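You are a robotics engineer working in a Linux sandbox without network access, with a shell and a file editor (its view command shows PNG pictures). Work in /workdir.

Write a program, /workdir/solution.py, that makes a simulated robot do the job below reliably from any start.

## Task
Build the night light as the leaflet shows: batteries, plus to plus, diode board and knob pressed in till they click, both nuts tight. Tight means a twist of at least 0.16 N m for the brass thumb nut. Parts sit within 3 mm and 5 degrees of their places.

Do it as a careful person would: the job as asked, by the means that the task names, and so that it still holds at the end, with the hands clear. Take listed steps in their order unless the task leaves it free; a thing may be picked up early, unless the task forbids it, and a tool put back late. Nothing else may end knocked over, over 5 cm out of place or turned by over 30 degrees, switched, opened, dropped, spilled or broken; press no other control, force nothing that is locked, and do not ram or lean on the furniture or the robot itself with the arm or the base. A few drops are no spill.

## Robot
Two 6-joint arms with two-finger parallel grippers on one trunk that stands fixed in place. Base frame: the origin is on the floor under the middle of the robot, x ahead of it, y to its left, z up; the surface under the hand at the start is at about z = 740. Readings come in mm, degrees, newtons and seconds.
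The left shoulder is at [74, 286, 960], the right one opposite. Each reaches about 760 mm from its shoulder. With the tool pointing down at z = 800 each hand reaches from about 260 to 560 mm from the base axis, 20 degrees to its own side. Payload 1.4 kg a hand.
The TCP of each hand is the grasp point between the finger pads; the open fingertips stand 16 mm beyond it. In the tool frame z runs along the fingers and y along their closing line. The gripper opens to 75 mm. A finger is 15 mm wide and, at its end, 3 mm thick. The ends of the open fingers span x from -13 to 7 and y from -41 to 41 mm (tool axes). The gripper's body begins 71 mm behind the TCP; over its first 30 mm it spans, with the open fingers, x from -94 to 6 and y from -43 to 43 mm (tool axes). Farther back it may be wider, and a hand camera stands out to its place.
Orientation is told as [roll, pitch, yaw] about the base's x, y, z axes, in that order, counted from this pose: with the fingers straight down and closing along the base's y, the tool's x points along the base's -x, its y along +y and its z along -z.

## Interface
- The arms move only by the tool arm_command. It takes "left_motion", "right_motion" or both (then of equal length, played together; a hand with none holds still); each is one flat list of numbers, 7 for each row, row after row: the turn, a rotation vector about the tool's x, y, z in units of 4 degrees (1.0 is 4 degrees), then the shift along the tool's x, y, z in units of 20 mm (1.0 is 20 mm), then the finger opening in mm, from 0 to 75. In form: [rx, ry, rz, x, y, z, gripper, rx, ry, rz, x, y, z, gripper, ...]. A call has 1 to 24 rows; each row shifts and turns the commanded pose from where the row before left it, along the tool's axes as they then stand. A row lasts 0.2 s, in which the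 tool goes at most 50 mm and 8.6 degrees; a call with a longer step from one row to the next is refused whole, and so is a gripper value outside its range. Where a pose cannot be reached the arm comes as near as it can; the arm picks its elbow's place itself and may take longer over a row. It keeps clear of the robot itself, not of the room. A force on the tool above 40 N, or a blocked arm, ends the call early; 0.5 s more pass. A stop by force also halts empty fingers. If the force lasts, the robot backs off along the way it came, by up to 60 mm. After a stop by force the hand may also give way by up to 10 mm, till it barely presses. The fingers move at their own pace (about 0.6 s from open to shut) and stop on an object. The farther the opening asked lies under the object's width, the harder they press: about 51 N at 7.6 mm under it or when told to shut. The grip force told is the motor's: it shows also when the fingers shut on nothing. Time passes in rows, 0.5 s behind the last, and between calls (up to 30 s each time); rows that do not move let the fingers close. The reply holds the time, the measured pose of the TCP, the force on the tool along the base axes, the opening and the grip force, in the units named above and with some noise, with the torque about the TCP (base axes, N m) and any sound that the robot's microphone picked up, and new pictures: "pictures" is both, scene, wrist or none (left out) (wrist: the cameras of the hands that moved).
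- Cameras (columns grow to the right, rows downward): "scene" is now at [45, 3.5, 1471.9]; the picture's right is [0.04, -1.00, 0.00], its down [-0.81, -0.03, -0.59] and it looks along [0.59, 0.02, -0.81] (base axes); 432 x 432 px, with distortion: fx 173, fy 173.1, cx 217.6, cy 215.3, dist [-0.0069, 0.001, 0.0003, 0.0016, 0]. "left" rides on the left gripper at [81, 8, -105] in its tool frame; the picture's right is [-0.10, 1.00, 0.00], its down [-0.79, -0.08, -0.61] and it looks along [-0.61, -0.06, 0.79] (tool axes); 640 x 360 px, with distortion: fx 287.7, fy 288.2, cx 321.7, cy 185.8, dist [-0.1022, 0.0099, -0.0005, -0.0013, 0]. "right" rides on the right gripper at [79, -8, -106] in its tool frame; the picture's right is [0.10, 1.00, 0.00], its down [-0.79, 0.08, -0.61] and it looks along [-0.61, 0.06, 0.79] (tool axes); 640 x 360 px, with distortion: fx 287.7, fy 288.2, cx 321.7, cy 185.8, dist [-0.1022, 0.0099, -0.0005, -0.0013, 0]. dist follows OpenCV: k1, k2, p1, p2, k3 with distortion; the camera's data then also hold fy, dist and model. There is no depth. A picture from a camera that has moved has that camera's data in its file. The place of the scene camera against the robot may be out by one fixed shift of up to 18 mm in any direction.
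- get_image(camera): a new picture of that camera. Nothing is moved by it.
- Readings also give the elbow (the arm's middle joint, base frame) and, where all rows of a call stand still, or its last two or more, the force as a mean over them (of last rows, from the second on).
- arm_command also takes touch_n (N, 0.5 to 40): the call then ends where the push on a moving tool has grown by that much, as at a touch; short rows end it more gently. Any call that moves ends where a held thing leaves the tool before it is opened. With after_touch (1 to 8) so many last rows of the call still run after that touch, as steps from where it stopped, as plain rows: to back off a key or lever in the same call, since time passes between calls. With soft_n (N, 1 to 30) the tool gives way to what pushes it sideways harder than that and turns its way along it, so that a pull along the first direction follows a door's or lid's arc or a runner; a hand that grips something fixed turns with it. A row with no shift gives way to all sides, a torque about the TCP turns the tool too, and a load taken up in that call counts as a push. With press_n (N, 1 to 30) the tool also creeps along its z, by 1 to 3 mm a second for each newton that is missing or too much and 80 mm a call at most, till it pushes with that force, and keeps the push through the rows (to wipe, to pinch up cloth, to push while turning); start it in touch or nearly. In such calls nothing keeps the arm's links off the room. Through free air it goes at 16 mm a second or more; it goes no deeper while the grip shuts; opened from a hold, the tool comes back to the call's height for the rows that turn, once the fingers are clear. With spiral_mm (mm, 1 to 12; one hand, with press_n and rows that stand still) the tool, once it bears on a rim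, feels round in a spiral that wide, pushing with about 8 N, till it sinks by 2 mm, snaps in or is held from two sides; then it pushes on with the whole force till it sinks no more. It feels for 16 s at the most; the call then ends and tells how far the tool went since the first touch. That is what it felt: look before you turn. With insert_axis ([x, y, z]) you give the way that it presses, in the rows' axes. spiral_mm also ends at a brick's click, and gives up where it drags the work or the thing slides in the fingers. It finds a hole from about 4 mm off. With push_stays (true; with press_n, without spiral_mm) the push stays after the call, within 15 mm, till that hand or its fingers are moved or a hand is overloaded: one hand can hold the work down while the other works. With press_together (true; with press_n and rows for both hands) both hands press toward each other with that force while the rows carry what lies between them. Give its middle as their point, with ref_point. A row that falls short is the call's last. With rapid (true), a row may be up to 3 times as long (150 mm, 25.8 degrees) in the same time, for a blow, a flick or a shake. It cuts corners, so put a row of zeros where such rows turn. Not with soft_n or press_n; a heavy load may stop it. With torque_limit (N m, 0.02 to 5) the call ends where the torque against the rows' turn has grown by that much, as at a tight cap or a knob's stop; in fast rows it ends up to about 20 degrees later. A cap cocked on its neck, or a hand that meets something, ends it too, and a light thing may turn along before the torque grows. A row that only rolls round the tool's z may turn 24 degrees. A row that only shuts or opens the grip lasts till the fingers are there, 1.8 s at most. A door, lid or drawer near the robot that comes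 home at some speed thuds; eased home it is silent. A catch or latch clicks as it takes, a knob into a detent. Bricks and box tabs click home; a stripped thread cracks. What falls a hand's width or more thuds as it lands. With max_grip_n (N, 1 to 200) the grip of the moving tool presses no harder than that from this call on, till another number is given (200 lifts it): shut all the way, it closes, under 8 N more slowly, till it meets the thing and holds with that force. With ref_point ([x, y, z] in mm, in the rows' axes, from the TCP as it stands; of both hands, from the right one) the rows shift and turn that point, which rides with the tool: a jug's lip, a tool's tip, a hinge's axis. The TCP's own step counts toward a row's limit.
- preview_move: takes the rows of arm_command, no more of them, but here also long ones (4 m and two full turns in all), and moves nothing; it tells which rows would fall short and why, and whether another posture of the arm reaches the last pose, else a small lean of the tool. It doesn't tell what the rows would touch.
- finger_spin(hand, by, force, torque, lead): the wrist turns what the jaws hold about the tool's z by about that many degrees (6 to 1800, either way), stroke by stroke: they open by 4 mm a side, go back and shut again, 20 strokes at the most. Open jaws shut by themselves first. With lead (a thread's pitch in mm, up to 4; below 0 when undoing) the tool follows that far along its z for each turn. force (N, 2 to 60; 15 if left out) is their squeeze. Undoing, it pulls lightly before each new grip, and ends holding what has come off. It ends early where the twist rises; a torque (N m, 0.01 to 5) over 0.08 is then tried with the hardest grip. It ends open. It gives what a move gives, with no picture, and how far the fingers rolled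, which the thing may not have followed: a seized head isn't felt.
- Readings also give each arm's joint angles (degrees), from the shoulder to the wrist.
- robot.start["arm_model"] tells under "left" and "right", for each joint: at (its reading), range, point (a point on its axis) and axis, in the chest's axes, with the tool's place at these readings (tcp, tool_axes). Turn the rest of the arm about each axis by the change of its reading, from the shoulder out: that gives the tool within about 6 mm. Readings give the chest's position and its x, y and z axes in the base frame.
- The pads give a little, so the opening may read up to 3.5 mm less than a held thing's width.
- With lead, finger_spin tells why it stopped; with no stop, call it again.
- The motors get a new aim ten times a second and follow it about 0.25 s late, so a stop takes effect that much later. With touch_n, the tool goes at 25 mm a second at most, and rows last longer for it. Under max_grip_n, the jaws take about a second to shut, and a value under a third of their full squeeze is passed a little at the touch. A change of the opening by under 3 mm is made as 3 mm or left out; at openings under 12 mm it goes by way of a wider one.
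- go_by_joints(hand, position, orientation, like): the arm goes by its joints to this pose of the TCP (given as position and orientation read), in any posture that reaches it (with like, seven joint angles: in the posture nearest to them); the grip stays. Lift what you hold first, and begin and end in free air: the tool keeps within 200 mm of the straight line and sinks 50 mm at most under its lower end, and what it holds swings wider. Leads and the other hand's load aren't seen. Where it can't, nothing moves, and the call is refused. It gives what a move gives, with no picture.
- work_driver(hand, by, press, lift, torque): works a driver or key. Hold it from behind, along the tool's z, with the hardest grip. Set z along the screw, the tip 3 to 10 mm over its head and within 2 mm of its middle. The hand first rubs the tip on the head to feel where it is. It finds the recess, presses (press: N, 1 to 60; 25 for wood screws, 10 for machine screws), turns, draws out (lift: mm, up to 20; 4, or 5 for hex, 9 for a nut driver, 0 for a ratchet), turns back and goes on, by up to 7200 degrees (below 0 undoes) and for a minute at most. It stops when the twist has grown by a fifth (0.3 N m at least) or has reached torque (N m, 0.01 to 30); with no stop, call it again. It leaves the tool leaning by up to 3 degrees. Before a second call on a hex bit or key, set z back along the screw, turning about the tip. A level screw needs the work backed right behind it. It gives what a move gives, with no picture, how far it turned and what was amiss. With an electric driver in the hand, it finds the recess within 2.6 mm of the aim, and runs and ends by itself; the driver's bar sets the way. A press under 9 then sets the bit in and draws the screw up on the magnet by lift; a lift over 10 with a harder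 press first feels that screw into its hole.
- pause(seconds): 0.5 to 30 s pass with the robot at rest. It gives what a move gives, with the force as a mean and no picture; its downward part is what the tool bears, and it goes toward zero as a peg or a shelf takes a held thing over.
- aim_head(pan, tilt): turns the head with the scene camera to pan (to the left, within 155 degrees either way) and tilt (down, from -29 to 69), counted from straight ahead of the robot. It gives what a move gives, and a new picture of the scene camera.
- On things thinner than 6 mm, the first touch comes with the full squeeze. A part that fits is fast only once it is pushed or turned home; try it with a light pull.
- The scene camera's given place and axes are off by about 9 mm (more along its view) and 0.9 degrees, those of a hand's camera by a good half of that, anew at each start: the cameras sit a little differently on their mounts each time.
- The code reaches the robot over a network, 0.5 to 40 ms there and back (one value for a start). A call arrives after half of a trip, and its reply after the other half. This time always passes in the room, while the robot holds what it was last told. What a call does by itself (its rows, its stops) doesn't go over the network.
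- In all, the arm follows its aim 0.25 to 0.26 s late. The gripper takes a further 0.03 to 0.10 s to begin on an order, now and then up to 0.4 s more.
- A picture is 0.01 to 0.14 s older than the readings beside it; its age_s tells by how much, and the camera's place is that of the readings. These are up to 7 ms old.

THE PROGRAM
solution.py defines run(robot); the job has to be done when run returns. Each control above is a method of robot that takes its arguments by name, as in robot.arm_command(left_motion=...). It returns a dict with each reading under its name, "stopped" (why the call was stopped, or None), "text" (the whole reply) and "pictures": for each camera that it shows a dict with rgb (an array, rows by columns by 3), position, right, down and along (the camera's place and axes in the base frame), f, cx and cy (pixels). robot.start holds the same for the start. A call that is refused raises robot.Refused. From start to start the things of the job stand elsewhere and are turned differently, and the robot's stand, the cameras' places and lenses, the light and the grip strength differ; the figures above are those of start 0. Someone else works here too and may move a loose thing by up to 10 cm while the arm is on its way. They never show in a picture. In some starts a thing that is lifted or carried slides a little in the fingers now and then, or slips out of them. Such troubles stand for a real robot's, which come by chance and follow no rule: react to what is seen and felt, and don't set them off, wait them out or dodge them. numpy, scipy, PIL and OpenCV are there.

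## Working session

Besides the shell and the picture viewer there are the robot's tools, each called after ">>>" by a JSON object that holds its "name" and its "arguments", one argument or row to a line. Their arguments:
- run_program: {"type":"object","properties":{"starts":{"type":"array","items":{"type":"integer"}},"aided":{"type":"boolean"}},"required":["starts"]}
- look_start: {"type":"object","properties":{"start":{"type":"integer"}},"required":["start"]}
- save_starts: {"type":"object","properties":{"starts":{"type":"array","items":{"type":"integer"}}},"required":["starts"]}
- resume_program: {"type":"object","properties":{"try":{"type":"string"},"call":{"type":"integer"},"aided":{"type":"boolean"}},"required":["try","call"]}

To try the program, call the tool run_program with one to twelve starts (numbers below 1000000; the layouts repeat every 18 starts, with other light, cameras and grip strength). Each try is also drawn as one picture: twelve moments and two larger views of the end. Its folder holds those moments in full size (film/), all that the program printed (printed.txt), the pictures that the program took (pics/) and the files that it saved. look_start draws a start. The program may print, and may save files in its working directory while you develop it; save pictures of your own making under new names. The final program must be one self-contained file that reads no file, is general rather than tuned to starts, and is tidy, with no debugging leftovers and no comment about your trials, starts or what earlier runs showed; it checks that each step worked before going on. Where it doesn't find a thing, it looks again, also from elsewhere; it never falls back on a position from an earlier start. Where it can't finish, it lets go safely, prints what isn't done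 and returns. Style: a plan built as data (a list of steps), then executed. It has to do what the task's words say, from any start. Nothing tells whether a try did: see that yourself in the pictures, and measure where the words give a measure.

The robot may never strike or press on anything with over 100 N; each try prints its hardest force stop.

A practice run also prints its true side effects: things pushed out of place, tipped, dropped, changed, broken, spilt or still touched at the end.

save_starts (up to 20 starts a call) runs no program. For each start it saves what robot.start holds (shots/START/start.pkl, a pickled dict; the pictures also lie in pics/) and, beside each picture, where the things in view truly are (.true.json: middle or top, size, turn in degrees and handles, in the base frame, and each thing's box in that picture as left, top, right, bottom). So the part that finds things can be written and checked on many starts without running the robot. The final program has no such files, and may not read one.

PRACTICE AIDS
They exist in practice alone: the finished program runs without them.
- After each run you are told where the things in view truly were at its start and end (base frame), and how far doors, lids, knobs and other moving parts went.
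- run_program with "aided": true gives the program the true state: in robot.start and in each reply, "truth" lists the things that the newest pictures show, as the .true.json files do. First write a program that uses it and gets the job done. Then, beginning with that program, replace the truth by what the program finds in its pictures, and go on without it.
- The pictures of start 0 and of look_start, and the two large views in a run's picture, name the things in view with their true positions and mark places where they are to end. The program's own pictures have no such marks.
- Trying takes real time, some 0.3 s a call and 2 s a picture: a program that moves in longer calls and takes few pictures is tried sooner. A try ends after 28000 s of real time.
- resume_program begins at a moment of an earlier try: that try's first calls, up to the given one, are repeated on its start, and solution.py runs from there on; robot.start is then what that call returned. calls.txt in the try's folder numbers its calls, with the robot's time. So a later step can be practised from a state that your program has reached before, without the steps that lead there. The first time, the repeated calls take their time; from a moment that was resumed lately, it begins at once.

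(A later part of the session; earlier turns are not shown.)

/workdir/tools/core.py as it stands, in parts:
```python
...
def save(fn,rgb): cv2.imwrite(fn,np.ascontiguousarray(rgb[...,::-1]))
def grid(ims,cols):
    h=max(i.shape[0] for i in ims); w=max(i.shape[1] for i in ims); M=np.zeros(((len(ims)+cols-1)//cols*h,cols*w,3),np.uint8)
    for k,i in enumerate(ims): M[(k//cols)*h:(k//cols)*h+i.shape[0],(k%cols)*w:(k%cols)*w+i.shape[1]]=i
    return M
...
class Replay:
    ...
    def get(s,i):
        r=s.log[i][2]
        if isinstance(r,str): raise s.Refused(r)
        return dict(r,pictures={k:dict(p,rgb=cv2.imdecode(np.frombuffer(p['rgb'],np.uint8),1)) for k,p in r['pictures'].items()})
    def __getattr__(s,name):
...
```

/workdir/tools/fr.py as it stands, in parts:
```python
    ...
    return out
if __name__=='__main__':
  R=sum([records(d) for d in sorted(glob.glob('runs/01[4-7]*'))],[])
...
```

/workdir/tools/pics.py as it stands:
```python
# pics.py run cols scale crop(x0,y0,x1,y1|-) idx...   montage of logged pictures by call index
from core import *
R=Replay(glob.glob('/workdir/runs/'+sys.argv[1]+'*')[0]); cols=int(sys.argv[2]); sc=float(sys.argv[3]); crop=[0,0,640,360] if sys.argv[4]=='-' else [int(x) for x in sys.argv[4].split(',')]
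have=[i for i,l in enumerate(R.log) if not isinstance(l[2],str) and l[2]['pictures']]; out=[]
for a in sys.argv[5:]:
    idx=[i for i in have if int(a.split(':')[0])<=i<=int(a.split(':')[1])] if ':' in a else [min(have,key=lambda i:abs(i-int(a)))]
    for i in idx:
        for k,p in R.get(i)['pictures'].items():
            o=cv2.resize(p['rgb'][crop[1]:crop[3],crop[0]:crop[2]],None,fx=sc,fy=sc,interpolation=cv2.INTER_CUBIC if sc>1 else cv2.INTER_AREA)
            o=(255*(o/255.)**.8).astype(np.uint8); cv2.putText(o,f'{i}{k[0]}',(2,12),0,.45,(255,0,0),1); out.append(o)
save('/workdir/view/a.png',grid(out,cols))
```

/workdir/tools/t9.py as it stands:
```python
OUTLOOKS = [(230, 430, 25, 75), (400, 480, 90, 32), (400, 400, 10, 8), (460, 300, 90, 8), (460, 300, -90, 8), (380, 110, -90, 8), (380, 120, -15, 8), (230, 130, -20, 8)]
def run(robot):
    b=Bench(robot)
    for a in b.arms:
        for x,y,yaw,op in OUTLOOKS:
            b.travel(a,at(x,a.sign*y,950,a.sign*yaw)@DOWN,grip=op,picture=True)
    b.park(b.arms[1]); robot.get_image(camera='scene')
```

>>> {"name": "run_program", "arguments": {
  "starts": [0,1,2,3,4,5,6,7,8],
  "aided": true
}}

```text
start 0: the program ran to its end; ended at 70 s after 24 calls; force stops 0; side effects: none; picture: runs/027_start0/film.png
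truly, at the start (base frame, mm): night light base middle [466.0, 14.0, 769.0], turned 51.0 degrees; walnut frame middle [386.0, 297.0, 761.0], turned 121.0 degrees; white acrylic frame middle [588.0, 418.0, 754.0], turned 116.0 degrees; slotted top plate middle [487.0, 338.0, 761.0], turned -76.0 degrees; orange acrylic pane middle [523.0, -229.0, 775.0], turned -90.0 degrees; green acrylic pane middle [598.0, -357.0, 793.0], turned -90.0 degrees; blue acrylic pane middle [598.0, -229.0, 810.0], turned -90.0 degrees; diode board middle [339.0, -364.0, 745.0], turned -78.0 degrees; dimmer knob middle [375.0, -150.0, 747.0], turned -57.0 degrees; blue battery middle [439.0, -167.0, 753.0], turned 103.0 degrees; blue battery middle [456.0, -270.0, 753.0], turned 18.0 degrees; brass thumb nut middle [664.0, -342.0, 747.0], turned 71.0 degrees; brass thumb nut middle [449.0, -429.0, 753.0], turned -174.0 degrees; pane parts board middle [503.0, -295.0, 750.0], turned -90.0 degrees; frame parts board middle [487.0, 338.0, 748.0], turned -76.0 degrees
truly, at the end (base frame, mm): night light base middle [466.0, 14.0, 769.0], turned 51.0 degrees; walnut frame middle [386.0, 297.0, 761.0], turned 121.0 degrees; white acrylic frame middle [588.0, 418.0, 754.0], turned 116.0 degrees; slotted top plate middle [487.0, 338.0, 761.0], turned -76.0 degrees; orange acrylic pane middle [523.0, -229.0, 775.0], turned -90.0 degrees; green acrylic pane middle [598.0, -357.0, 793.0], turned -90.0 degrees; blue acrylic pane middle [598.0, -229.0, 810.0], turned -90.0 degrees; diode board middle [339.0, -364.0, 745.0], turned -78.0 degrees; dimmer knob middle [375.0, -150.0, 747.0], turned -57.0 degrees; blue battery middle [439.0, -167.0, 753.0], turned 103.0 degrees; blue battery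 middle [456.0, -270.0, 753.0], turned 18.0 degrees; brass thumb nut middle [449.0, -429.0, 753.0], turned -174.0 degrees; frame parts board middle [487.0, 338.0, 748.0], turned -76.0 degrees; pane parts board middle [503.0, -295.0, 750.0], turned -90.0 degrees

start 1: the program ran to its end; ended at 71 s after 24 calls; force stops 0; side effects: none; picture: runs/027_start1/film.png
truly, at the start (base frame, mm): night light base middle [386.0, 109.0, 769.0], turned 157.0 degrees; walnut frame middle [364.0, 348.0, 759.0], turned 107.0 degrees; white acrylic frame middle [553.0, 425.0, 761.0], turned -87.0 degrees; slotted top plate middle [463.0, 421.0, 761.0], turned -87.0 degrees; orange acrylic pane middle [473.0, -129.0, 775.0], turned -90.0 degrees; green acrylic pane middle [548.0, -257.0, 793.0], turned -90.0 degrees; blue acrylic pane middle [548.0, -129.0, 810.0], turned -90.0 degrees; diode board middle [304.0, -331.0, 749.0], turned 52.0 degrees; dimmer knob middle [313.0, -119.0, 750.0], turned 128.0 degrees; blue battery middle [399.0, -176.0, 753.0], turned 81.0 degrees; blue battery middle [319.0, -160.0, 752.0], turned 176.0 degrees; brass thumb nut middle [440.0, -238.0, 753.0], turned 67.0 degrees; brass thumb nut middle [430.0, -345.0, 747.0], turned -12.0 degrees; pane parts board middle [453.0, -195.0, 750.0], turned -90.0 degrees; frame parts board middle [463.0, 421.0, 748.0], turned -87.0 degrees
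truly, at the end (base frame, mm): night light base middle [386.0, 109.0, 769.0], turned 157.0 degrees; walnut frame middle [364.0, 348.0, 759.0], turned 107.0 degrees; white acrylic frame middle [553.0, 425.0, 761.0], turned -87.0 degrees; slotted top plate middle [463.0, 421.0, 761.0], turned -87.0 degrees; orange acrylic pane middle [473.0, -129.0, 775.0], turned -90.0 degrees; green acrylic pane middle [548.0, -257.0, 793.0], turned -90.0 degrees; blue acrylic pane middle [548.0, -129.0, 810.0], turned -90.0 degrees; diode board middle [304.0, -331.0, 749.0], turned 52.0 degrees; dimmer knob middle [313.0, -119.0, 750.0], turned 128.0 degrees; blue battery middle [399.0, -176.0, 753.0], turned 81.0 degrees; blue battery middle [319.0, -160.0, 752.0], turned 176.0 degrees; brass thumb nut middle [440.0, -238.0, 753.0], turned 67.0 degrees; brass thumb nut middle [430.0, -345.0, 747.0], turned -12.0 degrees; frame parts board middle [463.0, 421.0, 748.0], turned -87.0 degrees; pane parts board middle [453.0, -195.0, 750.0], turned -90.0 degrees

start 2: the program ran to its end; ended at 69 s after 25 calls; force stops 0; side effects: none; picture: runs/027_start2/film.png
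truly, at the start (base frame, mm): night light base middle [347.0, 91.0, 769.0], turned -137.0 degrees; walnut frame middle [213.0, 494.0, 755.0], turned -83.0 degrees; white acrylic frame middle [435.0, 442.0, 758.0], turned -72.0 degrees; slotted top plate middle [327.0, 400.0, 761.0], turned -89.0 degrees; orange acrylic pane middle [373.0, -179.0, 775.0], turned -90.0 degrees; green acrylic pane middle [448.0, -307.0, 793.0], turned -90.0 degrees; blue acrylic pane middle [448.0, -179.0, 810.0], turned -90.0 degrees; diode board middle [218.0, -297.0, 750.0], turned -7.0 degrees; dimmer knob middle [218.0, -151.0, 751.0], turned -57.0 degrees; blue battery middle [244.0, -203.0, 753.0], turned 160.0 degrees; blue battery middle [273.0, -70.0, 747.0], turned 2.0 degrees; brass thumb nut middle [514.0, -279.0, 747.0], turned 73.0 degrees; brass thumb nut middle [331.0, -281.0, 753.0], turned -62.0 degrees; pane parts board middle [353.0, -245.0, 750.0], turned -90.0 degrees; frame parts board middle [327.0, 400.0, 748.0], turned -89.0 degrees; night light leaflet middle [659.0, 34.0, 873.0], turned -92.0 degrees
truly, at the end (base frame, mm): night light base middle [347.0, 91.0, 769.0], turned -137.0 degrees; walnut frame middle [213.0, 494.0, 755.0], turned -83.0 degrees; white acrylic frame middle [435.0, 442.0, 758.0], turned -72.0 degrees; slotted top plate middle [327.0, 400.0, 761.0], turned -89.0 degrees; orange acrylic pane middle [373.0, -179.0, 775.0], turned -90.0 degrees; green acrylic pane middle [448.0, -307.0, 793.0], turned -90.0 degrees; blue acrylic pane middle [448.0, -179.0, 810.0], turned -90.0 degrees; diode board middle [218.0, -297.0, 750.0], turned -7.0 degrees; dimmer knob middle [218.0, -151.0, 751.0], turned -57.0 degrees; blue battery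 middle [244.0, -203.0, 753.0], turned 160.0 degrees; blue battery middle [273.0, -70.0, 747.0], turned 2.0 degrees; brass thumb nut middle [514.0, -279.0, 747.0], turned 73.0 degrees; brass thumb nut middle [331.0, -281.0, 753.0], turned -62.0 degrees; frame parts board middle [327.0, 400.0, 748.0], turned -89.0 degrees; pane parts board middle [353.0, -245.0, 750.0], turned -90.0 degrees

start 3: the program ran to its end; ended at 69 s after 24 calls; force stops 0; side effects: none; picture: runs/027_start3/film.png
truly, at the start (base frame, mm): night light base middle [482.0, 1.0, 769.0], turned -159.0 degrees; walnut frame middle [397.0, 324.0, 755.0], turned -99.0 degrees; white acrylic frame middle [614.0, 367.0, 756.0], turned 79.0 degrees; slotted top plate middle [516.0, 347.0, 761.0], turned -95.0 degrees; orange acrylic pane middle [523.0, -229.0, 775.0], turned -90.0 degrees; green acrylic pane middle [598.0, -357.0, 793.0], turned -90.0 degrees; blue acrylic pane middle [598.0, -229.0, 810.0], turned -90.0 degrees; diode board middle [450.0, -340.0, 751.0], turned 142.0 degrees; dimmer knob middle [444.0, -244.0, 753.0], turned -93.0 degrees; blue battery middle [442.0, -162.0, 753.0], turned 62.0 degrees; blue battery middle [403.0, -205.0, 753.0], turned -90.0 degrees; brass thumb nut middle [372.0, -448.0, 747.0], turned -57.0 degrees; brass thumb nut middle [340.0, -349.0, 747.0], turned -166.0 degrees; pane parts board middle [503.0, -295.0, 750.0], turned -90.0 degrees; frame parts board middle [516.0, 347.0, 748.0], turned -95.0 degrees
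truly, at the end (base frame, mm): night light base middle [482.0, 1.0, 769.0], turned -159.0 degrees; walnut frame middle [397.0, 324.0, 755.0], turned -99.0 degrees; white acrylic frame middle [614.0, 367.0, 756.0], turned 79.0 degrees; slotted top plate middle [516.0, 347.0, 761.0], turned -95.0 degrees; orange acrylic pane middle [523.0, -229.0, 775.0], turned -90.0 degrees; green acrylic pane middle [598.0, -357.0, 793.0], turned -90.0 degrees; blue acrylic pane middle [598.0, -229.0, 810.0], turned -90.0 degrees; diode board middle [450.0, -340.0, 751.0], turned 142.0 degrees; dimmer knob middle [444.0, -244.0, 753.0], turned -93.0 degrees; blue battery middle [442.0, -162.0, 753.0], turned 62.0 degrees; blue battery middle [403.0, -205.0, 753.0], turned -90.0 degrees; brass thumb nut middle [372.0, -448.0, 747.0], turned -57.0 degrees; brass thumb nut middle [340.0, -349.0, 747.0], turned -166.0 degrees; frame parts board middle [516.0, 347.0, 748.0], turned -95.0 degrees; pane parts board middle [503.0, -295.0, 750.0], turned -90.0 degrees

start 4: the program ran to its end; ended at 68 s after 24 calls; force stops 0; side effects: none; picture: runs/027_start4/film.png
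truly, at the start (base frame, mm): night light base middle [412.0, 142.0, 769.0], turned 155.0 degrees; walnut frame middle [326.0, 485.0, 760.0], turned -93.0 degrees; white acrylic frame middle [550.0, 528.0, 755.0], turned -85.0 degrees; slotted top plate middle [433.0, 468.0, 761.0], turned -93.0 degrees; orange acrylic pane middle [458.0, -134.0, 775.0], turned -84.0 degrees; green acrylic pane middle [547.0, -253.0, 793.0], turned -84.0 degrees; blue acrylic pane middle [533.0, -126.0, 810.0], turned -84.0 degrees; diode board middle [353.0, -315.0, 751.0], turned 92.0 degrees; dimmer knob middle [331.0, -175.0, 753.0], turned -175.0 degrees; blue battery middle [419.0, -190.0, 753.0], turned 91.0 degrees; blue battery middle [337.0, -123.0, 753.0], turned -84.0 degrees; brass thumb nut middle [357.0, -225.0, 753.0], turned -142.0 degrees; brass thumb nut middle [414.0, -263.0, 753.0], turned -62.0 degrees; pane parts board middle [446.0, -202.0, 750.0], turned -84.0 degrees; frame parts board middle [433.0, 468.0, 748.0], turned -93.0 degrees
truly, at the end (base frame, mm): night light base middle [412.0, 142.0, 769.0], turned 155.0 degrees; walnut frame middle [326.0, 485.0, 760.0], turned -93.0 degrees; white acrylic frame middle [550.0, 528.0, 755.0], turned -85.0 degrees; slotted top plate middle [433.0, 468.0, 761.0], turned -93.0 degrees; orange acrylic pane middle [458.0, -134.0, 775.0], turned -84.0 degrees; green acrylic pane middle [547.0, -253.0, 793.0], turned -84.0 degrees; blue acrylic pane middle [533.0, -126.0, 810.0], turned -84.0 degrees; diode board middle [353.0, -315.0, 751.0], turned 92.0 degrees; dimmer knob middle [331.0, -175.0, 753.0], turned -175.0 degrees; blue battery middle [419.0, -190.0, 753.0], turned 91.0 degrees; blue battery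 middle [337.0, -123.0, 753.0], turned -84.0 degrees; brass thumb nut middle [357.0, -225.0, 753.0], turned -142.0 degrees; brass thumb nut middle [414.0, -263.0, 753.0], turned -62.0 degrees; frame parts board middle [433.0, 468.0, 748.0], turned -93.0 degrees; pane parts board middle [446.0, -202.0, 750.0], turned -84.0 degrees

start 5: the program ran to its end; ended at 68 s after 24 calls; force stops 0; side effects: none; picture: runs/027_start5/film.png
truly, at the start (base frame, mm): night light base middle [419.0, 187.0, 769.0], turned -60.0 degrees; walnut frame middle [293.0, 470.0, 761.0], turned -89.0 degrees; white acrylic frame middle [522.0, 517.0, 750.0], turned -115.0 degrees; slotted top plate middle [393.0, 527.0, 759.0], turned 94.0 degrees; orange acrylic pane middle [423.0, -79.0, 775.0], turned -90.0 degrees; green acrylic pane middle [498.0, -207.0, 793.0], turned -90.0 degrees; blue acrylic pane middle [498.0, -79.0, 810.0], turned -90.0 degrees; diode board middle [282.0, -300.0, 748.0], turned -26.0 degrees; dimmer knob middle [377.0, -13.0, 753.0], turned 64.0 degrees; blue battery middle [305.0, -110.0, 753.0], turned 177.0 degrees; blue battery middle [294.0, -20.0, 753.0], turned -84.0 degrees; brass thumb nut middle [378.0, -302.0, 747.0], turned -90.0 degrees; brass thumb nut middle [237.0, -168.0, 747.0], turned 46.0 degrees; frame parts board middle [383.0, 472.0, 748.0], turned -89.0 degrees; pane parts board middle [403.0, -145.0, 750.0], turned -90.0 degrees; night light leaflet middle [674.0, 116.0, 873.0], turned -95.0 degrees
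truly, at the end (base frame, mm): night light base middle [419.0, 187.0, 769.0], turned -60.0 degrees; walnut frame middle [293.0, 470.0, 761.0], turned -89.0 degrees; white acrylic frame middle [522.0, 517.0, 750.0], turned -115.0 degrees; slotted top plate middle [393.0, 527.0, 759.0], turned 94.0 degrees; orange acrylic pane middle [423.0, -79.0, 775.0], turned -90.0 degrees; green acrylic pane middle [498.0, -207.0, 793.0], turned -90.0 degrees; blue acrylic pane middle [498.0, -79.0, 810.0], turned -90.0 degrees; diode board middle [282.0, -300.0, 748.0], turned -26.0 degrees; dimmer knob middle [377.0, -13.0, 753.0], turned 64.0 degrees; blue battery middle [305.0, -110.0, 753.0], turned 177.0 degrees; blue battery middle [294.0, -20.0, 753.0], turned -84.0 degrees; brass thumb nut middle [378.0, -302.0, 747.0], turned -90.0 degrees; brass thumb nut middle [237.0, -168.0, 747.0], turned 46.0 degrees; frame parts board middle [383.0, 472.0, 748.0], turned -89.0 degrees; pane parts board middle [403.0, -145.0, 750.0], turned -90.0 degrees

start 6: the program ran to its end; ended at 69 s after 24 calls; force stops 0; side effects: none; picture: runs/027_start6/film.png
truly, at the start (base frame, mm): night light base middle [447.0, 39.0, 769.0], turned 137.0 degrees; walnut frame middle [366.0, 334.0, 761.0], turned 80.0 degrees; white acrylic frame middle [587.0, 385.0, 758.0], turned -68.0 degrees; slotted top plate middle [477.0, 323.0, 761.0], turned -86.0 degrees; orange acrylic pane middle [523.0, -229.0, 775.0], turned -90.0 degrees; green acrylic pane middle [598.0, -357.0, 793.0], turned -90.0 degrees; blue acrylic pane middle [598.0, -229.0, 810.0], turned -90.0 degrees; diode board middle [354.0, -425.0, 749.0], turned 76.0 degrees; dimmer knob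 middle [552.0, -148.0, 747.0], turned -39.0 degrees; blue battery middle [337.0, -272.0, 747.0], turned -83.0 degrees; blue battery middle [405.0, -174.0, 753.0], turned 22.0 degrees; pane parts board middle [503.0, -295.0, 750.0], turned -90.0 degrees; frame parts board middle [477.0, 323.0, 748.0], turned -86.0 degrees
truly, at the end (base frame, mm): night light base middle [447.0, 39.0, 769.0], turned 137.0 degrees; walnut frame middle [366.0, 334.0, 761.0], turned 80.0 degrees; white acrylic frame middle [587.0, 385.0, 758.0], turned -68.0 degrees; slotted top plate middle [477.0, 323.0, 761.0], turned -86.0 degrees; orange acrylic pane middle [523.0, -229.0, 775.0], turned -90.0 degrees; green acrylic pane middle [598.0, -357.0, 793.0], turned -90.0 degrees; blue acrylic pane middle [598.0, -229.0, 810.0], turned -90.0 degrees; diode board middle [354.0, -425.0, 749.0], turned 76.0 degrees; dimmer knob middle [552.0, -148.0, 747.0], turned -39.0 degrees; blue battery middle [337.0, -272.0, 747.0], turned -83.0 degrees; blue battery middle [405.0, -174.0, 753.0], turned 22.0 degrees; brass thumb nut middle [657.0, -334.0, 747.0], turned 159.0 degrees; frame parts board middle [477.0, 323.0, 748.0], turned -86.0 degrees; pane parts board middle [503.0, -295.0, 750.0], turned -90.0 degrees

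start 7: the program ran to its end; ended at 67 s after 24 calls; force stops 0; side effects: none; picture: runs/027_start7/film.png
truly, at the start (base frame, mm): night light base middle [472.0, 153.0, 769.0], turned 131.0 degrees; walnut frame middle [421.0, 585.0, 761.0], turned -94.0 degrees; white acrylic frame middle [633.0, 550.0, 755.0], turned -73.0 degrees; slotted top plate middle [518.0, 489.0, 761.0], turned -90.0 degrees; orange acrylic pane middle [523.0, -79.0, 775.0], turned -90.0 degrees; green acrylic pane middle [598.0, -207.0, 793.0], turned -90.0 degrees; blue acrylic pane middle [598.0, -79.0, 810.0], turned -90.0 degrees; diode board middle [460.0, -226.0, 751.0], turned 116.0 degrees; dimmer knob middle [463.0, -22.0, 753.0], turned 88.0 degrees; blue battery middle [377.0, -25.0, 753.0], turned 155.0 degrees; blue battery middle [393.0, -116.0, 753.0], turned 156.0 degrees; brass thumb nut middle [344.0, -286.0, 747.0], turned -102.0 degrees; brass thumb nut middle [334.0, -165.0, 747.0], turned -50.0 degrees; frame parts board middle [518.0, 489.0, 748.0], turned -90.0 degrees; pane parts board middle [503.0, -145.0, 750.0], turned -90.0 degrees
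truly, at the end (base frame, mm): night light base middle [472.0, 153.0, 769.0], turned 131.0 degrees; walnut frame middle [421.0, 585.0, 761.0], turned -94.0 degrees; white acrylic frame middle [633.0, 550.0, 755.0], turned -73.0 degrees; slotted top plate middle [518.0, 489.0, 761.0], turned -90.0 degrees; orange acrylic pane middle [523.0, -79.0, 775.0], turned -90.0 degrees; green acrylic pane middle [598.0, -207.0, 793.0], turned -90.0 degrees; blue acrylic pane middle [598.0, -79.0, 810.0], turned -90.0 degrees; diode board middle [460.0, -226.0, 751.0], turned 116.0 degrees; dimmer knob middle [463.0, -22.0, 753.0], turned 88.0 degrees; blue battery middle [377.0, -25.0, 753.0], turned 155.0 degrees; blue battery middle [393.0, -116.0, 753.0], turned 156.0 degrees; brass thumb nut middle [344.0, -286.0, 747.0], turned -102.0 degrees; brass thumb nut middle [334.0, -165.0, 747.0], turned -50.0 degrees; frame parts board middle [518.0, 489.0, 748.0], turned -90.0 degrees; pane parts board middle [503.0, -145.0, 750.0], turned -90.0 degrees

start 8: the program ran to its end; ended at 71 s after 24 calls; force stops 0; side effects: none; picture: runs/027_start8/film.png
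truly, at the start (base frame, mm): night light base middle [307.0, 125.0, 769.0], turned -167.0 degrees; walnut frame middle [234.0, 441.0, 761.0], turned 79.0 degrees; white acrylic frame middle [437.0, 393.0, 761.0], turned -104.0 degrees; slotted top plate middle [341.0, 408.0, 761.0], turned 73.0 degrees; orange acrylic pane middle [373.0, -179.0, 775.0], turned -90.0 degrees; green acrylic pane middle [448.0, -307.0, 793.0], turned -90.0 degrees; blue acrylic pane middle [448.0, -179.0, 810.0], turned -90.0 degrees; diode board middle [277.0, -399.0, 748.0], turned -2.0 degrees; dimmer knob middle [245.0, -227.0, 753.0], turned -84.0 degrees; blue battery middle [325.0, -74.0, 747.0], turned -176.0 degrees; blue battery middle [237.0, -171.0, 753.0], turned -68.0 degrees; brass thumb nut middle [197.0, -262.0, 747.0], turned -99.0 degrees; pane parts board middle [353.0, -245.0, 750.0], turned -90.0 degrees; frame parts board middle [349.0, 415.0, 748.0], turned -104.0 degrees; night light leaflet middle [628.0, -1.0, 873.0], turned -87.0 degrees
truly, at the end (base frame, mm): night light base middle [307.0, 125.0, 769.0], turned -167.0 degrees; walnut frame middle [234.0, 441.0, 761.0], turned 79.0 degrees; white acrylic frame middle [437.0, 393.0, 761.0], turned -104.0 degrees; slotted top plate middle [341.0, 408.0, 761.0], turned 73.0 degrees; orange acrylic pane middle [373.0, -179.0, 775.0], turned -90.0 degrees; green acrylic pane middle [448.0, -307.0, 793.0], turned -90.0 degrees; blue acrylic pane middle [448.0, -179.0, 810.0], turned -90.0 degrees; diode board middle [277.0, -399.0, 748.0], turned -2.0 degrees; dimmer knob middle [245.0, -227.0, 753.0], turned -84.0 degrees; blue battery middle [325.0, -74.0, 747.0], turned -176.0 degrees; blue battery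 middle [237.0, -171.0, 753.0], turned -68.0 degrees; brass thumb nut middle [197.0, -262.0, 747.0], turned -99.0 degrees; brass thumb nut middle [514.0, -298.0, 747.0], turned -21.0 degrees; frame parts board middle [349.0, 415.0, 748.0], turned -104.0 degrees; pane parts board middle [353.0, -245.0, 750.0], turned -90.0 degrees
```

>>> {"name": "run_program", "arguments": {
  "starts": [9,10,11,12,13,14,15,16,17],
  "aided": true
}}

```text
start 9: the program ran to its end; ended at 69 s after 24 calls; force stops 0; side effects: none; picture: runs/028_start9/film.png
truly, at the start (base frame, mm): night light base middle [392.0, 24.0, 769.0], turned -111.0 degrees; walnut frame middle [383.0, 331.0, 761.0], turned -89.0 degrees; white acrylic frame middle [585.0, 403.0, 756.0], turned 81.0 degrees; slotted top plate middle [473.0, 333.0, 761.0], turned -89.0 degrees; orange acrylic pane middle [473.0, -229.0, 775.0], turned -90.0 degrees; green acrylic pane middle [548.0, -357.0, 793.0], turned -90.0 degrees; blue acrylic pane middle [548.0, -229.0, 810.0], turned -90.0 degrees; diode board middle [342.0, -410.0, 751.0], turned -25.0 degrees; dimmer knob middle [426.0, -150.0, 750.0], turned 168.0 degrees; blue battery middle [340.0, -188.0, 753.0], turned -173.0 degrees; blue battery middle [361.0, -259.0, 753.0], turned 47.0 degrees; brass thumb nut middle [290.0, -311.0, 747.0], turned 103.0 degrees; brass thumb nut middle [613.0, -347.0, 747.0], turned -133.0 degrees; pane parts board middle [453.0, -295.0, 750.0], turned -90.0 degrees; frame parts board middle [473.0, 333.0, 748.0], turned -89.0 degrees; night light leaflet middle [731.0, -55.0, 873.0], turned -81.0 degrees
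truly, at the end (base frame, mm): night light base middle [392.0, 24.0, 769.0], turned -111.0 degrees; walnut frame middle [383.0, 331.0, 761.0], turned -89.0 degrees; white acrylic frame middle [585.0, 403.0, 756.0], turned 81.0 degrees; slotted top plate middle [473.0, 333.0, 761.0], turned -89.0 degrees; orange acrylic pane middle [473.0, -229.0, 775.0], turned -90.0 degrees; green acrylic pane middle [548.0, -357.0, 793.0], turned -90.0 degrees; blue acrylic pane middle [548.0, -229.0, 810.0], turned -90.0 degrees; diode board middle [342.0, -410.0, 751.0], turned -25.0 degrees; dimmer knob middle [426.0, -150.0, 750.0], turned 168.0 degrees; blue battery middle [340.0, -188.0, 753.0], turned -173.0 degrees; blue battery middle [361.0, -259.0, 753.0], turned 47.0 degrees; brass thumb nut middle [290.0, -311.0, 747.0], turned 103.0 degrees; brass thumb nut middle [613.0, -347.0, 747.0], turned -133.0 degrees; frame parts board middle [473.0, 333.0, 748.0], turned -89.0 degrees; pane parts board middle [453.0, -295.0, 750.0], turned -90.0 degrees

start 10: the program ran to its end; ended at 69 s after 24 calls; force stops 0; side effects: none; picture: runs/028_start10/film.png
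truly, at the start (base frame, mm): night light base middle [507.0, 39.0, 769.0], turned 25.0 degrees; walnut frame middle [426.0, 285.0, 761.0], turned -89.0 degrees; white acrylic frame middle [606.0, 287.0, 761.0], turned -89.0 degrees; slotted top plate middle [516.0, 286.0, 761.0], turned -89.0 degrees; orange acrylic pane middle [523.0, -229.0, 775.0], turned -90.0 degrees; green acrylic pane middle [598.0, -357.0, 793.0], turned -90.0 degrees; blue acrylic pane middle [598.0, -229.0, 810.0], turned -90.0 degrees; diode board middle [367.0, -451.0, 745.0], turned 177.0 degrees; dimmer knob middle [366.0, -285.0, 751.0], turned 72.0 degrees; blue battery middle [491.0, -180.0, 753.0], turned -92.0 degrees; blue battery middle [400.0, -163.0, 753.0], turned -27.0 degrees; brass thumb nut middle [468.0, -340.0, 753.0], turned 90.0 degrees; brass thumb nut middle [384.0, -352.0, 753.0], turned 66.0 degrees; pane parts board middle [503.0, -295.0, 750.0], turned -90.0 degrees; frame parts board middle [516.0, 286.0, 748.0], turned -89.0 degrees
truly, at the end (base frame, mm): night light base middle [507.0, 39.0, 769.0], turned 25.0 degrees; walnut frame middle [426.0, 285.0, 761.0], turned -89.0 degrees; white acrylic frame middle [606.0, 287.0, 761.0], turned -89.0 degrees; slotted top plate middle [516.0, 286.0, 761.0], turned -89.0 degrees; orange acrylic pane middle [523.0, -229.0, 775.0], turned -90.0 degrees; green acrylic pane middle [598.0, -357.0, 793.0], turned -90.0 degrees; blue acrylic pane middle [598.0, -229.0, 810.0], turned -90.0 degrees; diode board middle [367.0, -451.0, 745.0], turned 177.0 degrees; dimmer knob middle [366.0, -285.0, 751.0], turned 72.0 degrees; blue battery middle [491.0, -180.0, 753.0], turned -92.0 degrees; blue battery middle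 [400.0, -163.0, 753.0], turned -27.0 degrees; brass thumb nut middle [468.0, -340.0, 753.0], turned 90.0 degrees; brass thumb nut middle [384.0, -352.0, 753.0], turned 66.0 degrees; pane parts board middle [503.0, -295.0, 750.0], turned -90.0 degrees; frame parts board middle [516.0, 286.0, 748.0], turned -89.0 degrees

start 11: the program ran to its end; ended at 67 s after 24 calls; force stops 0; side effects: none; picture: runs/028_start11/film.png
truly, at the start (base frame, mm): night light base middle [513.0, 44.0, 769.0], turned 175.0 degrees; walnut frame middle [409.0, 336.0, 761.0], turned -101.0 degrees; white acrylic frame middle [586.0, 303.0, 761.0], turned -101.0 degrees; slotted top plate middle [498.0, 319.0, 761.0], turned -101.0 degrees; orange acrylic pane middle [523.0, -229.0, 775.0], turned -90.0 degrees; green acrylic pane middle [598.0, -357.0, 793.0], turned -90.0 degrees; blue acrylic pane middle [598.0, -229.0, 810.0], turned -90.0 degrees; diode board middle [394.0, -396.0, 751.0], turned 93.0 degrees; dimmer knob middle [416.0, -302.0, 753.0], turned -163.0 degrees; blue battery middle [377.0, -269.0, 753.0], turned 177.0 degrees; blue battery middle [298.0, -217.0, 747.0], turned 102.0 degrees; brass thumb nut middle [338.0, -333.0, 747.0], turned 45.0 degrees; brass thumb nut middle [479.0, -424.0, 753.0], turned 147.0 degrees; pane parts board middle [503.0, -295.0, 750.0], turned -90.0 degrees; frame parts board middle [498.0, 319.0, 748.0], turned -101.0 degrees
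truly, at the end (base frame, mm): night light base middle [513.0, 44.0, 769.0], turned 175.0 degrees; walnut frame middle [409.0, 336.0, 761.0], turned -101.0 degrees; white acrylic frame middle [586.0, 303.0, 761.0], turned -101.0 degrees; slotted top plate middle [498.0, 319.0, 761.0], turned -101.0 degrees; orange acrylic pane middle [523.0, -229.0, 775.0], turned -90.0 degrees; green acrylic pane middle [598.0, -357.0, 793.0], turned -90.0 degrees; blue acrylic pane middle [598.0, -229.0, 810.0], turned -90.0 degrees; diode board middle [394.0, -396.0, 751.0], turned 93.0 degrees; dimmer knob middle [416.0, -302.0, 753.0], turned -163.0 degrees; blue battery middle [377.0, -269.0, 753.0], turned 177.0 degrees; blue battery middle [298.0, -217.0, 747.0], turned 102.0 degrees; brass thumb nut middle [338.0, -333.0, 747.0], turned 45.0 degrees; brass thumb nut middle [479.0, -424.0, 753.0], turned 147.0 degrees; frame parts board middle [498.0, 319.0, 748.0], turned -101.0 degrees; pane parts board middle [503.0, -295.0, 750.0], turned -90.0 degrees

start 12: the program ran to its end; ended at 71 s after 24 calls; force stops 0; side effects: none; picture: runs/028_start12/film.png
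truly, at the start (base frame, mm): night light base middle [349.0, 76.0, 769.0], turned 172.0 degrees; walnut frame middle [288.0, 472.0, 756.0], turned -68.0 degrees; white acrylic frame middle [503.0, 440.0, 761.0], turned -89.0 degrees; slotted top plate middle [413.0, 421.0, 761.0], turned -85.0 degrees; orange acrylic pane middle [423.0, -129.0, 775.0], turned -90.0 degrees; green acrylic pane middle [498.0, -257.0, 793.0], turned -90.0 degrees; blue acrylic pane middle [498.0, -129.0, 810.0], turned -90.0 degrees; diode board middle [303.0, -334.0, 750.0], turned -113.0 degrees; dimmer knob middle [387.0, -115.0, 753.0], turned 19.0 degrees; blue battery middle [353.0, -105.0, 753.0], turned -90.0 degrees; blue battery middle [297.0, -49.0, 751.0], turned 89.0 degrees; brass thumb nut middle [234.0, -216.0, 747.0], turned -68.0 degrees; pane parts board middle [403.0, -195.0, 750.0], turned -90.0 degrees; night light leaflet middle [663.0, 45.0, 873.0], turned -86.0 degrees; frame parts board middle [413.0, 421.0, 748.0], turned -85.0 degrees
truly, at the end (base frame, mm): night light base middle [349.0, 76.0, 769.0], turned 172.0 degrees; walnut frame middle [288.0, 472.0, 756.0], turned -68.0 degrees; white acrylic frame middle [503.0, 440.0, 761.0], turned -89.0 degrees; slotted top plate middle [413.0, 421.0, 761.0], turned -85.0 degrees; orange acrylic pane middle [423.0, -129.0, 775.0], turned -90.0 degrees; green acrylic pane middle [498.0, -257.0, 793.0], turned -90.0 degrees; blue acrylic pane middle [498.0, -129.0, 810.0], turned -90.0 degrees; diode board middle [303.0, -334.0, 750.0], turned -113.0 degrees; dimmer knob middle [387.0, -115.0, 753.0], turned 19.0 degrees; blue battery middle [353.0, -105.0, 753.0], turned -90.0 degrees; blue battery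 middle [297.0, -49.0, 751.0], turned 89.0 degrees; brass thumb nut middle [546.0, -315.0, 747.0], turned -101.0 degrees; brass thumb nut middle [234.0, -216.0, 747.0], turned -68.0 degrees; frame parts board middle [413.0, 421.0, 748.0], turned -85.0 degrees; pane parts board middle [403.0, -195.0, 750.0], turned -90.0 degrees

start 13: the program ran to its end; ended at 69 s after 24 calls; force stops 0; side effects: none; picture: runs/028_start13/film.png
truly, at the start (base frame, mm): night light base middle [453.0, -36.0, 769.0], turned -66.0 degrees; walnut frame middle [423.0, 274.0, 761.0], turned -83.0 degrees; white acrylic frame middle [602.0, 296.0, 761.0], turned -83.0 degrees; slotted top plate middle [505.0, 364.0, 760.0], turned 88.0 degrees; orange acrylic pane middle [523.0, -279.0, 775.0], turned -90.0 degrees; green acrylic pane middle [598.0, -407.0, 793.0], turned -90.0 degrees; blue acrylic pane middle [598.0, -279.0, 810.0], turned -90.0 degrees; diode board middle [347.0, -395.0, 749.0], turned -116.0 degrees; dimmer knob middle [487.0, -311.0, 753.0], turned 95.0 degrees; blue battery middle [448.0, -223.0, 753.0], turned -141.0 degrees; blue battery middle [384.0, -287.0, 753.0], turned 163.0 degrees; brass thumb nut middle [647.0, -409.0, 747.0], turned -84.0 degrees; brass thumb nut middle [475.0, -435.0, 753.0], turned -126.0 degrees; frame parts board middle [512.0, 285.0, 748.0], turned -83.0 degrees; pane parts board middle [503.0, -345.0, 750.0], turned -90.0 degrees
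truly, at the end (base frame, mm): night light base middle [453.0, -36.0, 769.0], turned -66.0 degrees; walnut frame middle [423.0, 274.0, 761.0], turned -83.0 degrees; white acrylic frame middle [602.0, 296.0, 761.0], turned -83.0 degrees; slotted top plate middle [505.0, 364.0, 760.0], turned 88.0 degrees; orange acrylic pane middle [523.0, -279.0, 775.0], turned -90.0 degrees; green acrylic pane middle [598.0, -407.0, 793.0], turned -90.0 degrees; blue acrylic pane middle [598.0, -279.0, 810.0], turned -90.0 degrees; diode board middle [347.0, -395.0, 749.0], turned -116.0 degrees; dimmer knob middle [487.0, -311.0, 753.0], turned 95.0 degrees; blue battery middle [448.0, -223.0, 753.0], turned -141.0 degrees; blue battery middle [384.0, -287.0, 753.0], turned 163.0 degrees; brass thumb nut middle [475.0, -435.0, 753.0], turned -126.0 degrees; pane parts board middle [503.0, -345.0, 750.0], turned -90.0 degrees; frame parts board middle [512.0, 285.0, 748.0], turned -83.0 degrees

start 14: the program ran to its end; ended at 67 s after 24 calls; force stops 0; side effects: none; picture: runs/028_start14/film.png
truly, at the start (base frame, mm): night light base middle [417.0, 213.0, 769.0], turned -12.0 degrees; walnut frame middle [288.0, 554.0, 755.0], turned 90.0 degrees; white acrylic frame middle [497.0, 513.0, 761.0], turned 92.0 degrees; slotted top plate middle [400.0, 502.0, 761.0], turned -90.0 degrees; orange acrylic pane middle [423.0, -79.0, 775.0], turned -90.0 degrees; green acrylic pane middle [498.0, -207.0, 793.0], turned -90.0 degrees; blue acrylic pane middle [498.0, -79.0, 810.0], turned -90.0 degrees; diode board middle [264.0, -161.0, 750.0], turned 116.0 degrees; dimmer knob middle [388.0, -103.0, 753.0], turned -17.0 degrees; blue battery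 middle [382.0, -31.0, 753.0], turned -109.0 degrees; blue battery middle [307.0, 0.0, 747.0], turned -175.0 degrees; brass thumb nut middle [322.0, -302.0, 747.0], turned 10.0 degrees; brass thumb nut middle [390.0, -171.0, 753.0], turned -73.0 degrees; pane parts board middle [403.0, -145.0, 750.0], turned -90.0 degrees; frame parts board middle [400.0, 502.0, 748.0], turned -90.0 degrees; night light leaflet middle [703.0, 215.0, 873.0], turned -82.0 degrees
truly, at the end (base frame, mm): night light base middle [417.0, 213.0, 769.0], turned -12.0 degrees; walnut frame middle [288.0, 554.0, 755.0], turned 90.0 degrees; white acrylic frame middle [497.0, 513.0, 761.0], turned 92.0 degrees; slotted top plate middle [400.0, 502.0, 761.0], turned -90.0 degrees; orange acrylic pane middle [423.0, -79.0, 775.0], turned -90.0 degrees; green acrylic pane middle [498.0, -207.0, 793.0], turned -90.0 degrees; blue acrylic pane middle [498.0, -79.0, 810.0], turned -90.0 degrees; diode board middle [264.0, -161.0, 750.0], turned 116.0 degrees; dimmer knob middle [388.0, -103.0, 753.0], turned -17.0 degrees; blue battery middle [382.0, -31.0, 753.0], turned -109.0 degrees; blue battery middle [307.0, 0.0, 747.0], turned -175.0 degrees; brass thumb nut middle [322.0, -302.0, 747.0], turned 10.0 degrees; brass thumb nut middle [390.0, -171.0, 753.0], turned -73.0 degrees; frame parts board middle [400.0, 502.0, 748.0], turned -90.0 degrees; pane parts board middle [403.0, -145.0, 750.0], turned -90.0 degrees

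start 15: the program ran to its end; ended at 70 s after 25 calls; force stops 0; side effects: none; picture: runs/028_start15/film.png
truly, at the start (base frame, mm): night light base middle [413.0, 6.0, 769.0], turned 96.0 degrees; walnut frame middle [334.0, 362.0, 759.0], turned 103.0 degrees; white acrylic frame middle [592.0, 453.0, 753.0], turned 88.0 degrees; slotted top plate middle [486.0, 353.0, 761.0], turned 93.0 degrees; orange acrylic pane middle [473.0, -229.0, 775.0], turned -90.0 degrees; green acrylic pane middle [548.0, -357.0, 793.0], turned -90.0 degrees; blue acrylic pane middle [548.0, -229.0, 810.0], turned -90.0 degrees; diode board middle [321.0, -424.0, 750.0], turned 121.0 degrees; dimmer knob middle [400.0, -274.0, 753.0], turned 150.0 degrees; blue battery middle [442.0, -250.0, 753.0], turned -87.0 degrees; blue battery middle [353.0, -205.0, 753.0], turned -90.0 degrees; brass thumb nut middle [441.0, -428.0, 753.0], turned 62.0 degrees; pane parts board middle [453.0, -295.0, 750.0], turned -90.0 degrees; frame parts board middle [465.0, 367.0, 748.0], turned -89.0 degrees
truly, at the end (base frame, mm): night light base middle [413.0, 6.0, 769.0], turned 96.0 degrees; walnut frame middle [334.0, 362.0, 759.0], turned 103.0 degrees; white acrylic frame middle [592.0, 453.0, 753.0], turned 88.0 degrees; slotted top plate middle [486.0, 353.0, 761.0], turned 93.0 degrees; orange acrylic pane middle [473.0, -229.0, 775.0], turned -90.0 degrees; green acrylic pane middle [548.0, -357.0, 793.0], turned -90.0 degrees; blue acrylic pane middle [548.0, -229.0, 810.0], turned -90.0 degrees; diode board middle [321.0, -424.0, 750.0], turned 121.0 degrees; dimmer knob middle [400.0, -274.0, 753.0], turned 150.0 degrees; blue battery middle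 [442.0, -250.0, 753.0], turned -87.0 degrees; blue battery middle [353.0, -205.0, 753.0], turned -90.0 degrees; brass thumb nut middle [614.0, -408.0, 747.0], turned 148.0 degrees; brass thumb nut middle [441.0, -428.0, 753.0], turned 62.0 degrees; frame parts board middle [465.0, 367.0, 748.0], turned -89.0 degrees; pane parts board middle [453.0, -295.0, 750.0], turned -90.0 degrees

start 16: the program ran to its end; ended at 70 s after 25 calls; force stops 0; side effects: none; picture: runs/028_start16/film.png
truly, at the start (base frame, mm): night light base middle [460.0, 33.0, 769.0], turned 6.0 degrees; walnut frame middle [367.0, 319.0, 753.0], turned 97.0 degrees; white acrylic frame middle [634.0, 453.0, 753.0], turned 101.0 degrees; slotted top plate middle [485.0, 453.0, 759.0], turned -78.0 degrees; orange acrylic pane middle [523.0, -179.0, 775.0], turned -90.0 degrees; green acrylic pane middle [598.0, -307.0, 793.0], turned -90.0 degrees; blue acrylic pane middle [598.0, -179.0, 810.0], turned -90.0 degrees; diode board middle [386.0, -384.0, 751.0], turned 83.0 degrees; dimmer knob middle [419.0, -207.0, 753.0], turned 120.0 degrees; blue battery middle [453.0, -115.0, 753.0], turned -93.0 degrees; blue battery middle [389.0, -126.0, 753.0], turned -156.0 degrees; brass thumb nut middle [377.0, -284.0, 753.0], turned -58.0 degrees; brass thumb nut middle [462.0, -395.0, 747.0], turned 86.0 degrees; pane parts board middle [503.0, -245.0, 750.0], turned -90.0 degrees
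truly, at the end (base frame, mm): night light base middle [460.0, 33.0, 769.0], turned 6.0 degrees; walnut frame middle [367.0, 319.0, 753.0], turned 97.0 degrees; white acrylic frame middle [634.0, 453.0, 753.0], turned 101.0 degrees; slotted top plate middle [485.0, 453.0, 759.0], turned -78.0 degrees; orange acrylic pane middle [523.0, -179.0, 775.0], turned -90.0 degrees; green acrylic pane middle [598.0, -307.0, 793.0], turned -90.0 degrees; blue acrylic pane middle [598.0, -179.0, 810.0], turned -90.0 degrees; diode board middle [386.0, -384.0, 751.0], turned 83.0 degrees; dimmer knob middle [419.0, -207.0, 753.0], turned 120.0 degrees; blue battery middle [453.0, -115.0, 753.0], turned -93.0 degrees; blue battery middle [389.0, -126.0, 753.0], turned -156.0 degrees; brass thumb nut middle [377.0, -284.0, 753.0], turned -58.0 degrees; brass thumb nut middle [462.0, -395.0, 747.0], turned 86.0 degrees; frame parts board middle [500.0, 398.0, 748.0], turned -87.0 degrees; pane parts board middle [503.0, -245.0, 750.0], turned -90.0 degrees

start 17: the program ran to its end; ended at 65 s after 24 calls; force stops 0; side effects: none; picture: runs/028_start17/film.png
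truly, at the start (base frame, mm): night light base middle [366.0, -11.0, 769.0], turned 167.0 degrees; walnut frame middle [306.0, 451.0, 755.0], turned -86.0 degrees; white acrylic frame middle [503.0, 332.0, 761.0], turned -97.0 degrees; slotted top plate middle [414.0, 343.0, 761.0], turned -97.0 degrees; orange acrylic pane middle [432.0, -261.0, 775.0], turned -87.0 degrees; green acrylic pane middle [514.0, -385.0, 793.0], turned -87.0 degrees; blue acrylic pane middle [507.0, -257.0, 810.0], turned -87.0 degrees; diode board middle [329.0, -362.0, 751.0], turned 81.0 degrees; dimmer knob middle [336.0, -151.0, 747.0], turned -100.0 degrees; blue battery middle [399.0, -223.0, 753.0], turned 101.0 degrees; blue battery middle [269.0, -157.0, 747.0], turned -148.0 degrees; brass thumb nut middle [233.0, -311.0, 747.0], turned 168.0 degrees; brass thumb nut middle [244.0, -435.0, 747.0], turned 56.0 degrees; pane parts board middle [416.0, -328.0, 750.0], turned -87.0 degrees; frame parts board middle [414.0, 343.0, 748.0], turned -97.0 degrees
truly, at the end (base frame, mm): night light base middle [366.0, -11.0, 769.0], turned 167.0 degrees; walnut frame middle [306.0, 451.0, 755.0], turned -86.0 degrees; white acrylic frame middle [503.0, 332.0, 761.0], turned -97.0 degrees; slotted top plate middle [414.0, 343.0, 761.0], turned -97.0 degrees; orange acrylic pane middle [432.0, -261.0, 775.0], turned -87.0 degrees; green acrylic pane middle [514.0, -385.0, 793.0], turned -87.0 degrees; blue acrylic pane middle [507.0, -257.0, 810.0], turned -87.0 degrees; diode board middle [329.0, -362.0, 751.0], turned 81.0 degrees; dimmer knob middle [336.0, -151.0, 747.0], turned -100.0 degrees; blue battery middle [399.0, -223.0, 753.0], turned 101.0 degrees; blue battery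 middle [269.0, -157.0, 747.0], turned -148.0 degrees; brass thumb nut middle [233.0, -311.0, 747.0], turned 168.0 degrees; brass thumb nut middle [244.0, -435.0, 747.0], turned 56.0 degrees; frame parts board middle [414.0, 343.0, 748.0], turned -97.0 degrees; pane parts board middle [416.0, -328.0, 750.0], turned -87.0 degrees
```

```bash
cd /workdir
python3 tools/pics.py 027_start0 4 0.6 - 1:30
```

```text
(no output)
```

View /workdir/view/a.png

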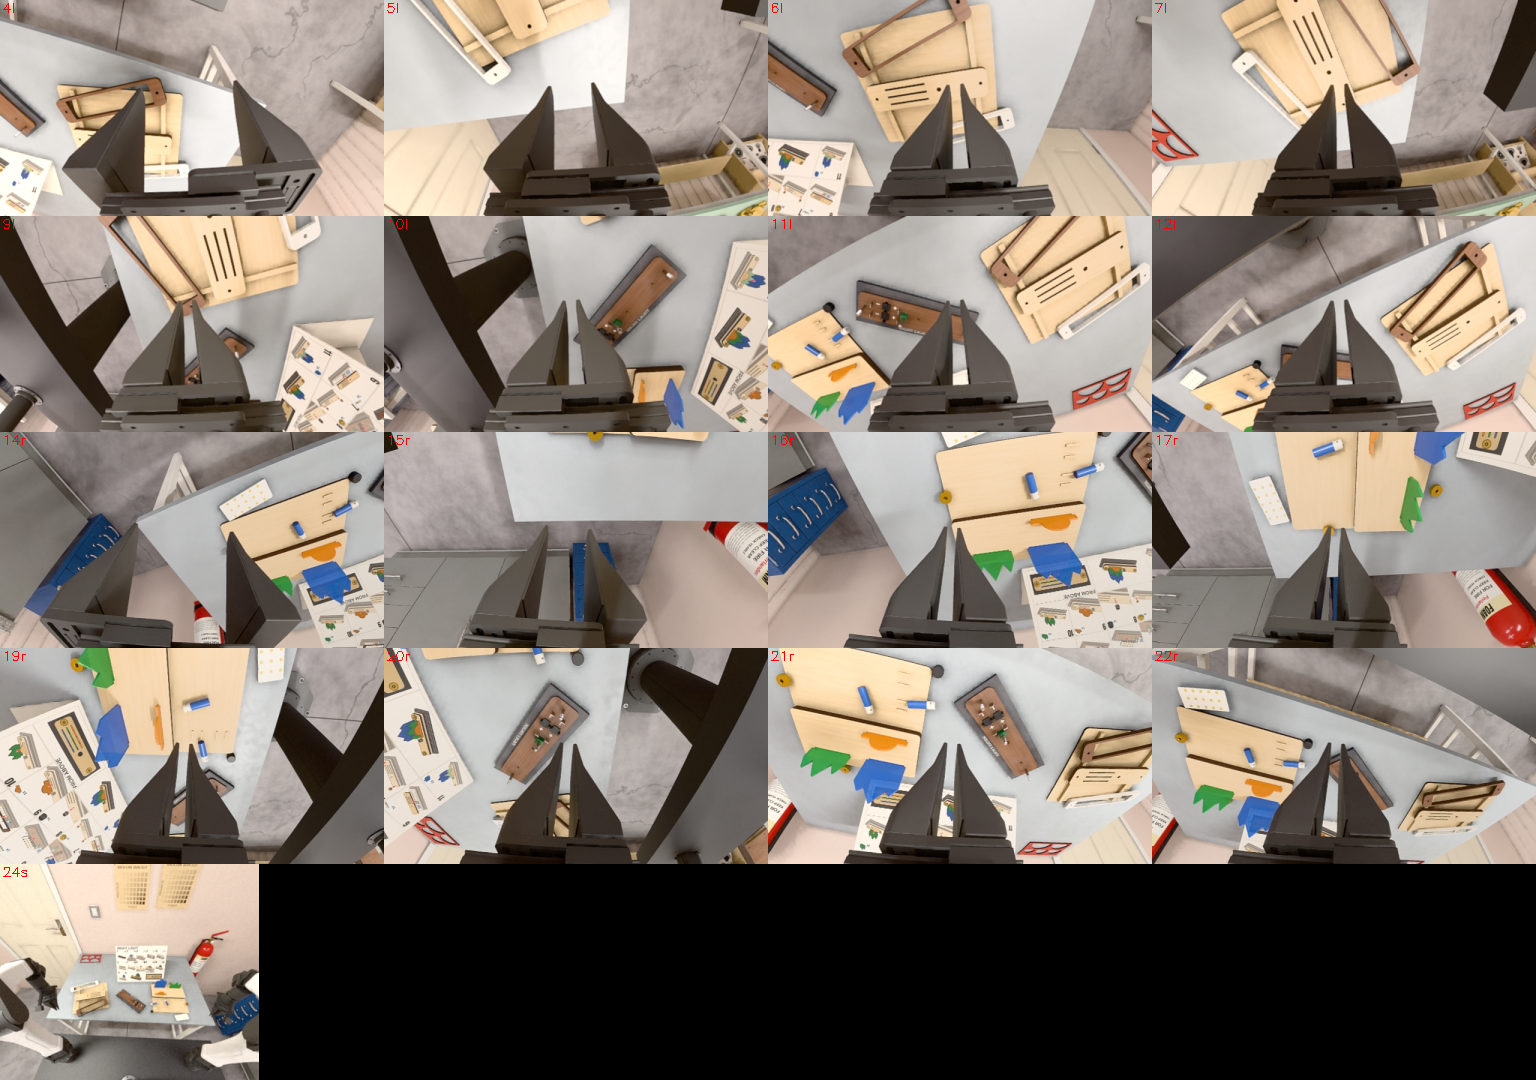

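```bash
cd /workdir; cat > tools/e5.py <<'E'
from core import *
def run_of(s): return glob.glob(f'/workdir/runs/02[78]_start{s}')[0]
if __name__=='__main__':
  ims=[]
  for s in range(18):
    R=Replay(run_of(s)); have=[i for i,l in enumerate(R.log) if not isinstance(l[2],str) and l[2]['pictures']][1:]
    p=list(R.get(have[int(sys.argv[1])])['pictures'].values())[0]; o=cv2.resize(p['rgb'][:300],None,fx=.5,fy=.5,interpolation=cv2.INTER_AREA); cv2.putText(o,str(s),(2,12),0,.45,(255,0,0),1); ims.append(o)
  save('/workdir/view/a.png',grid(ims,5))
E
python3 tools/e5.py 6
```

```text
(no output)
```

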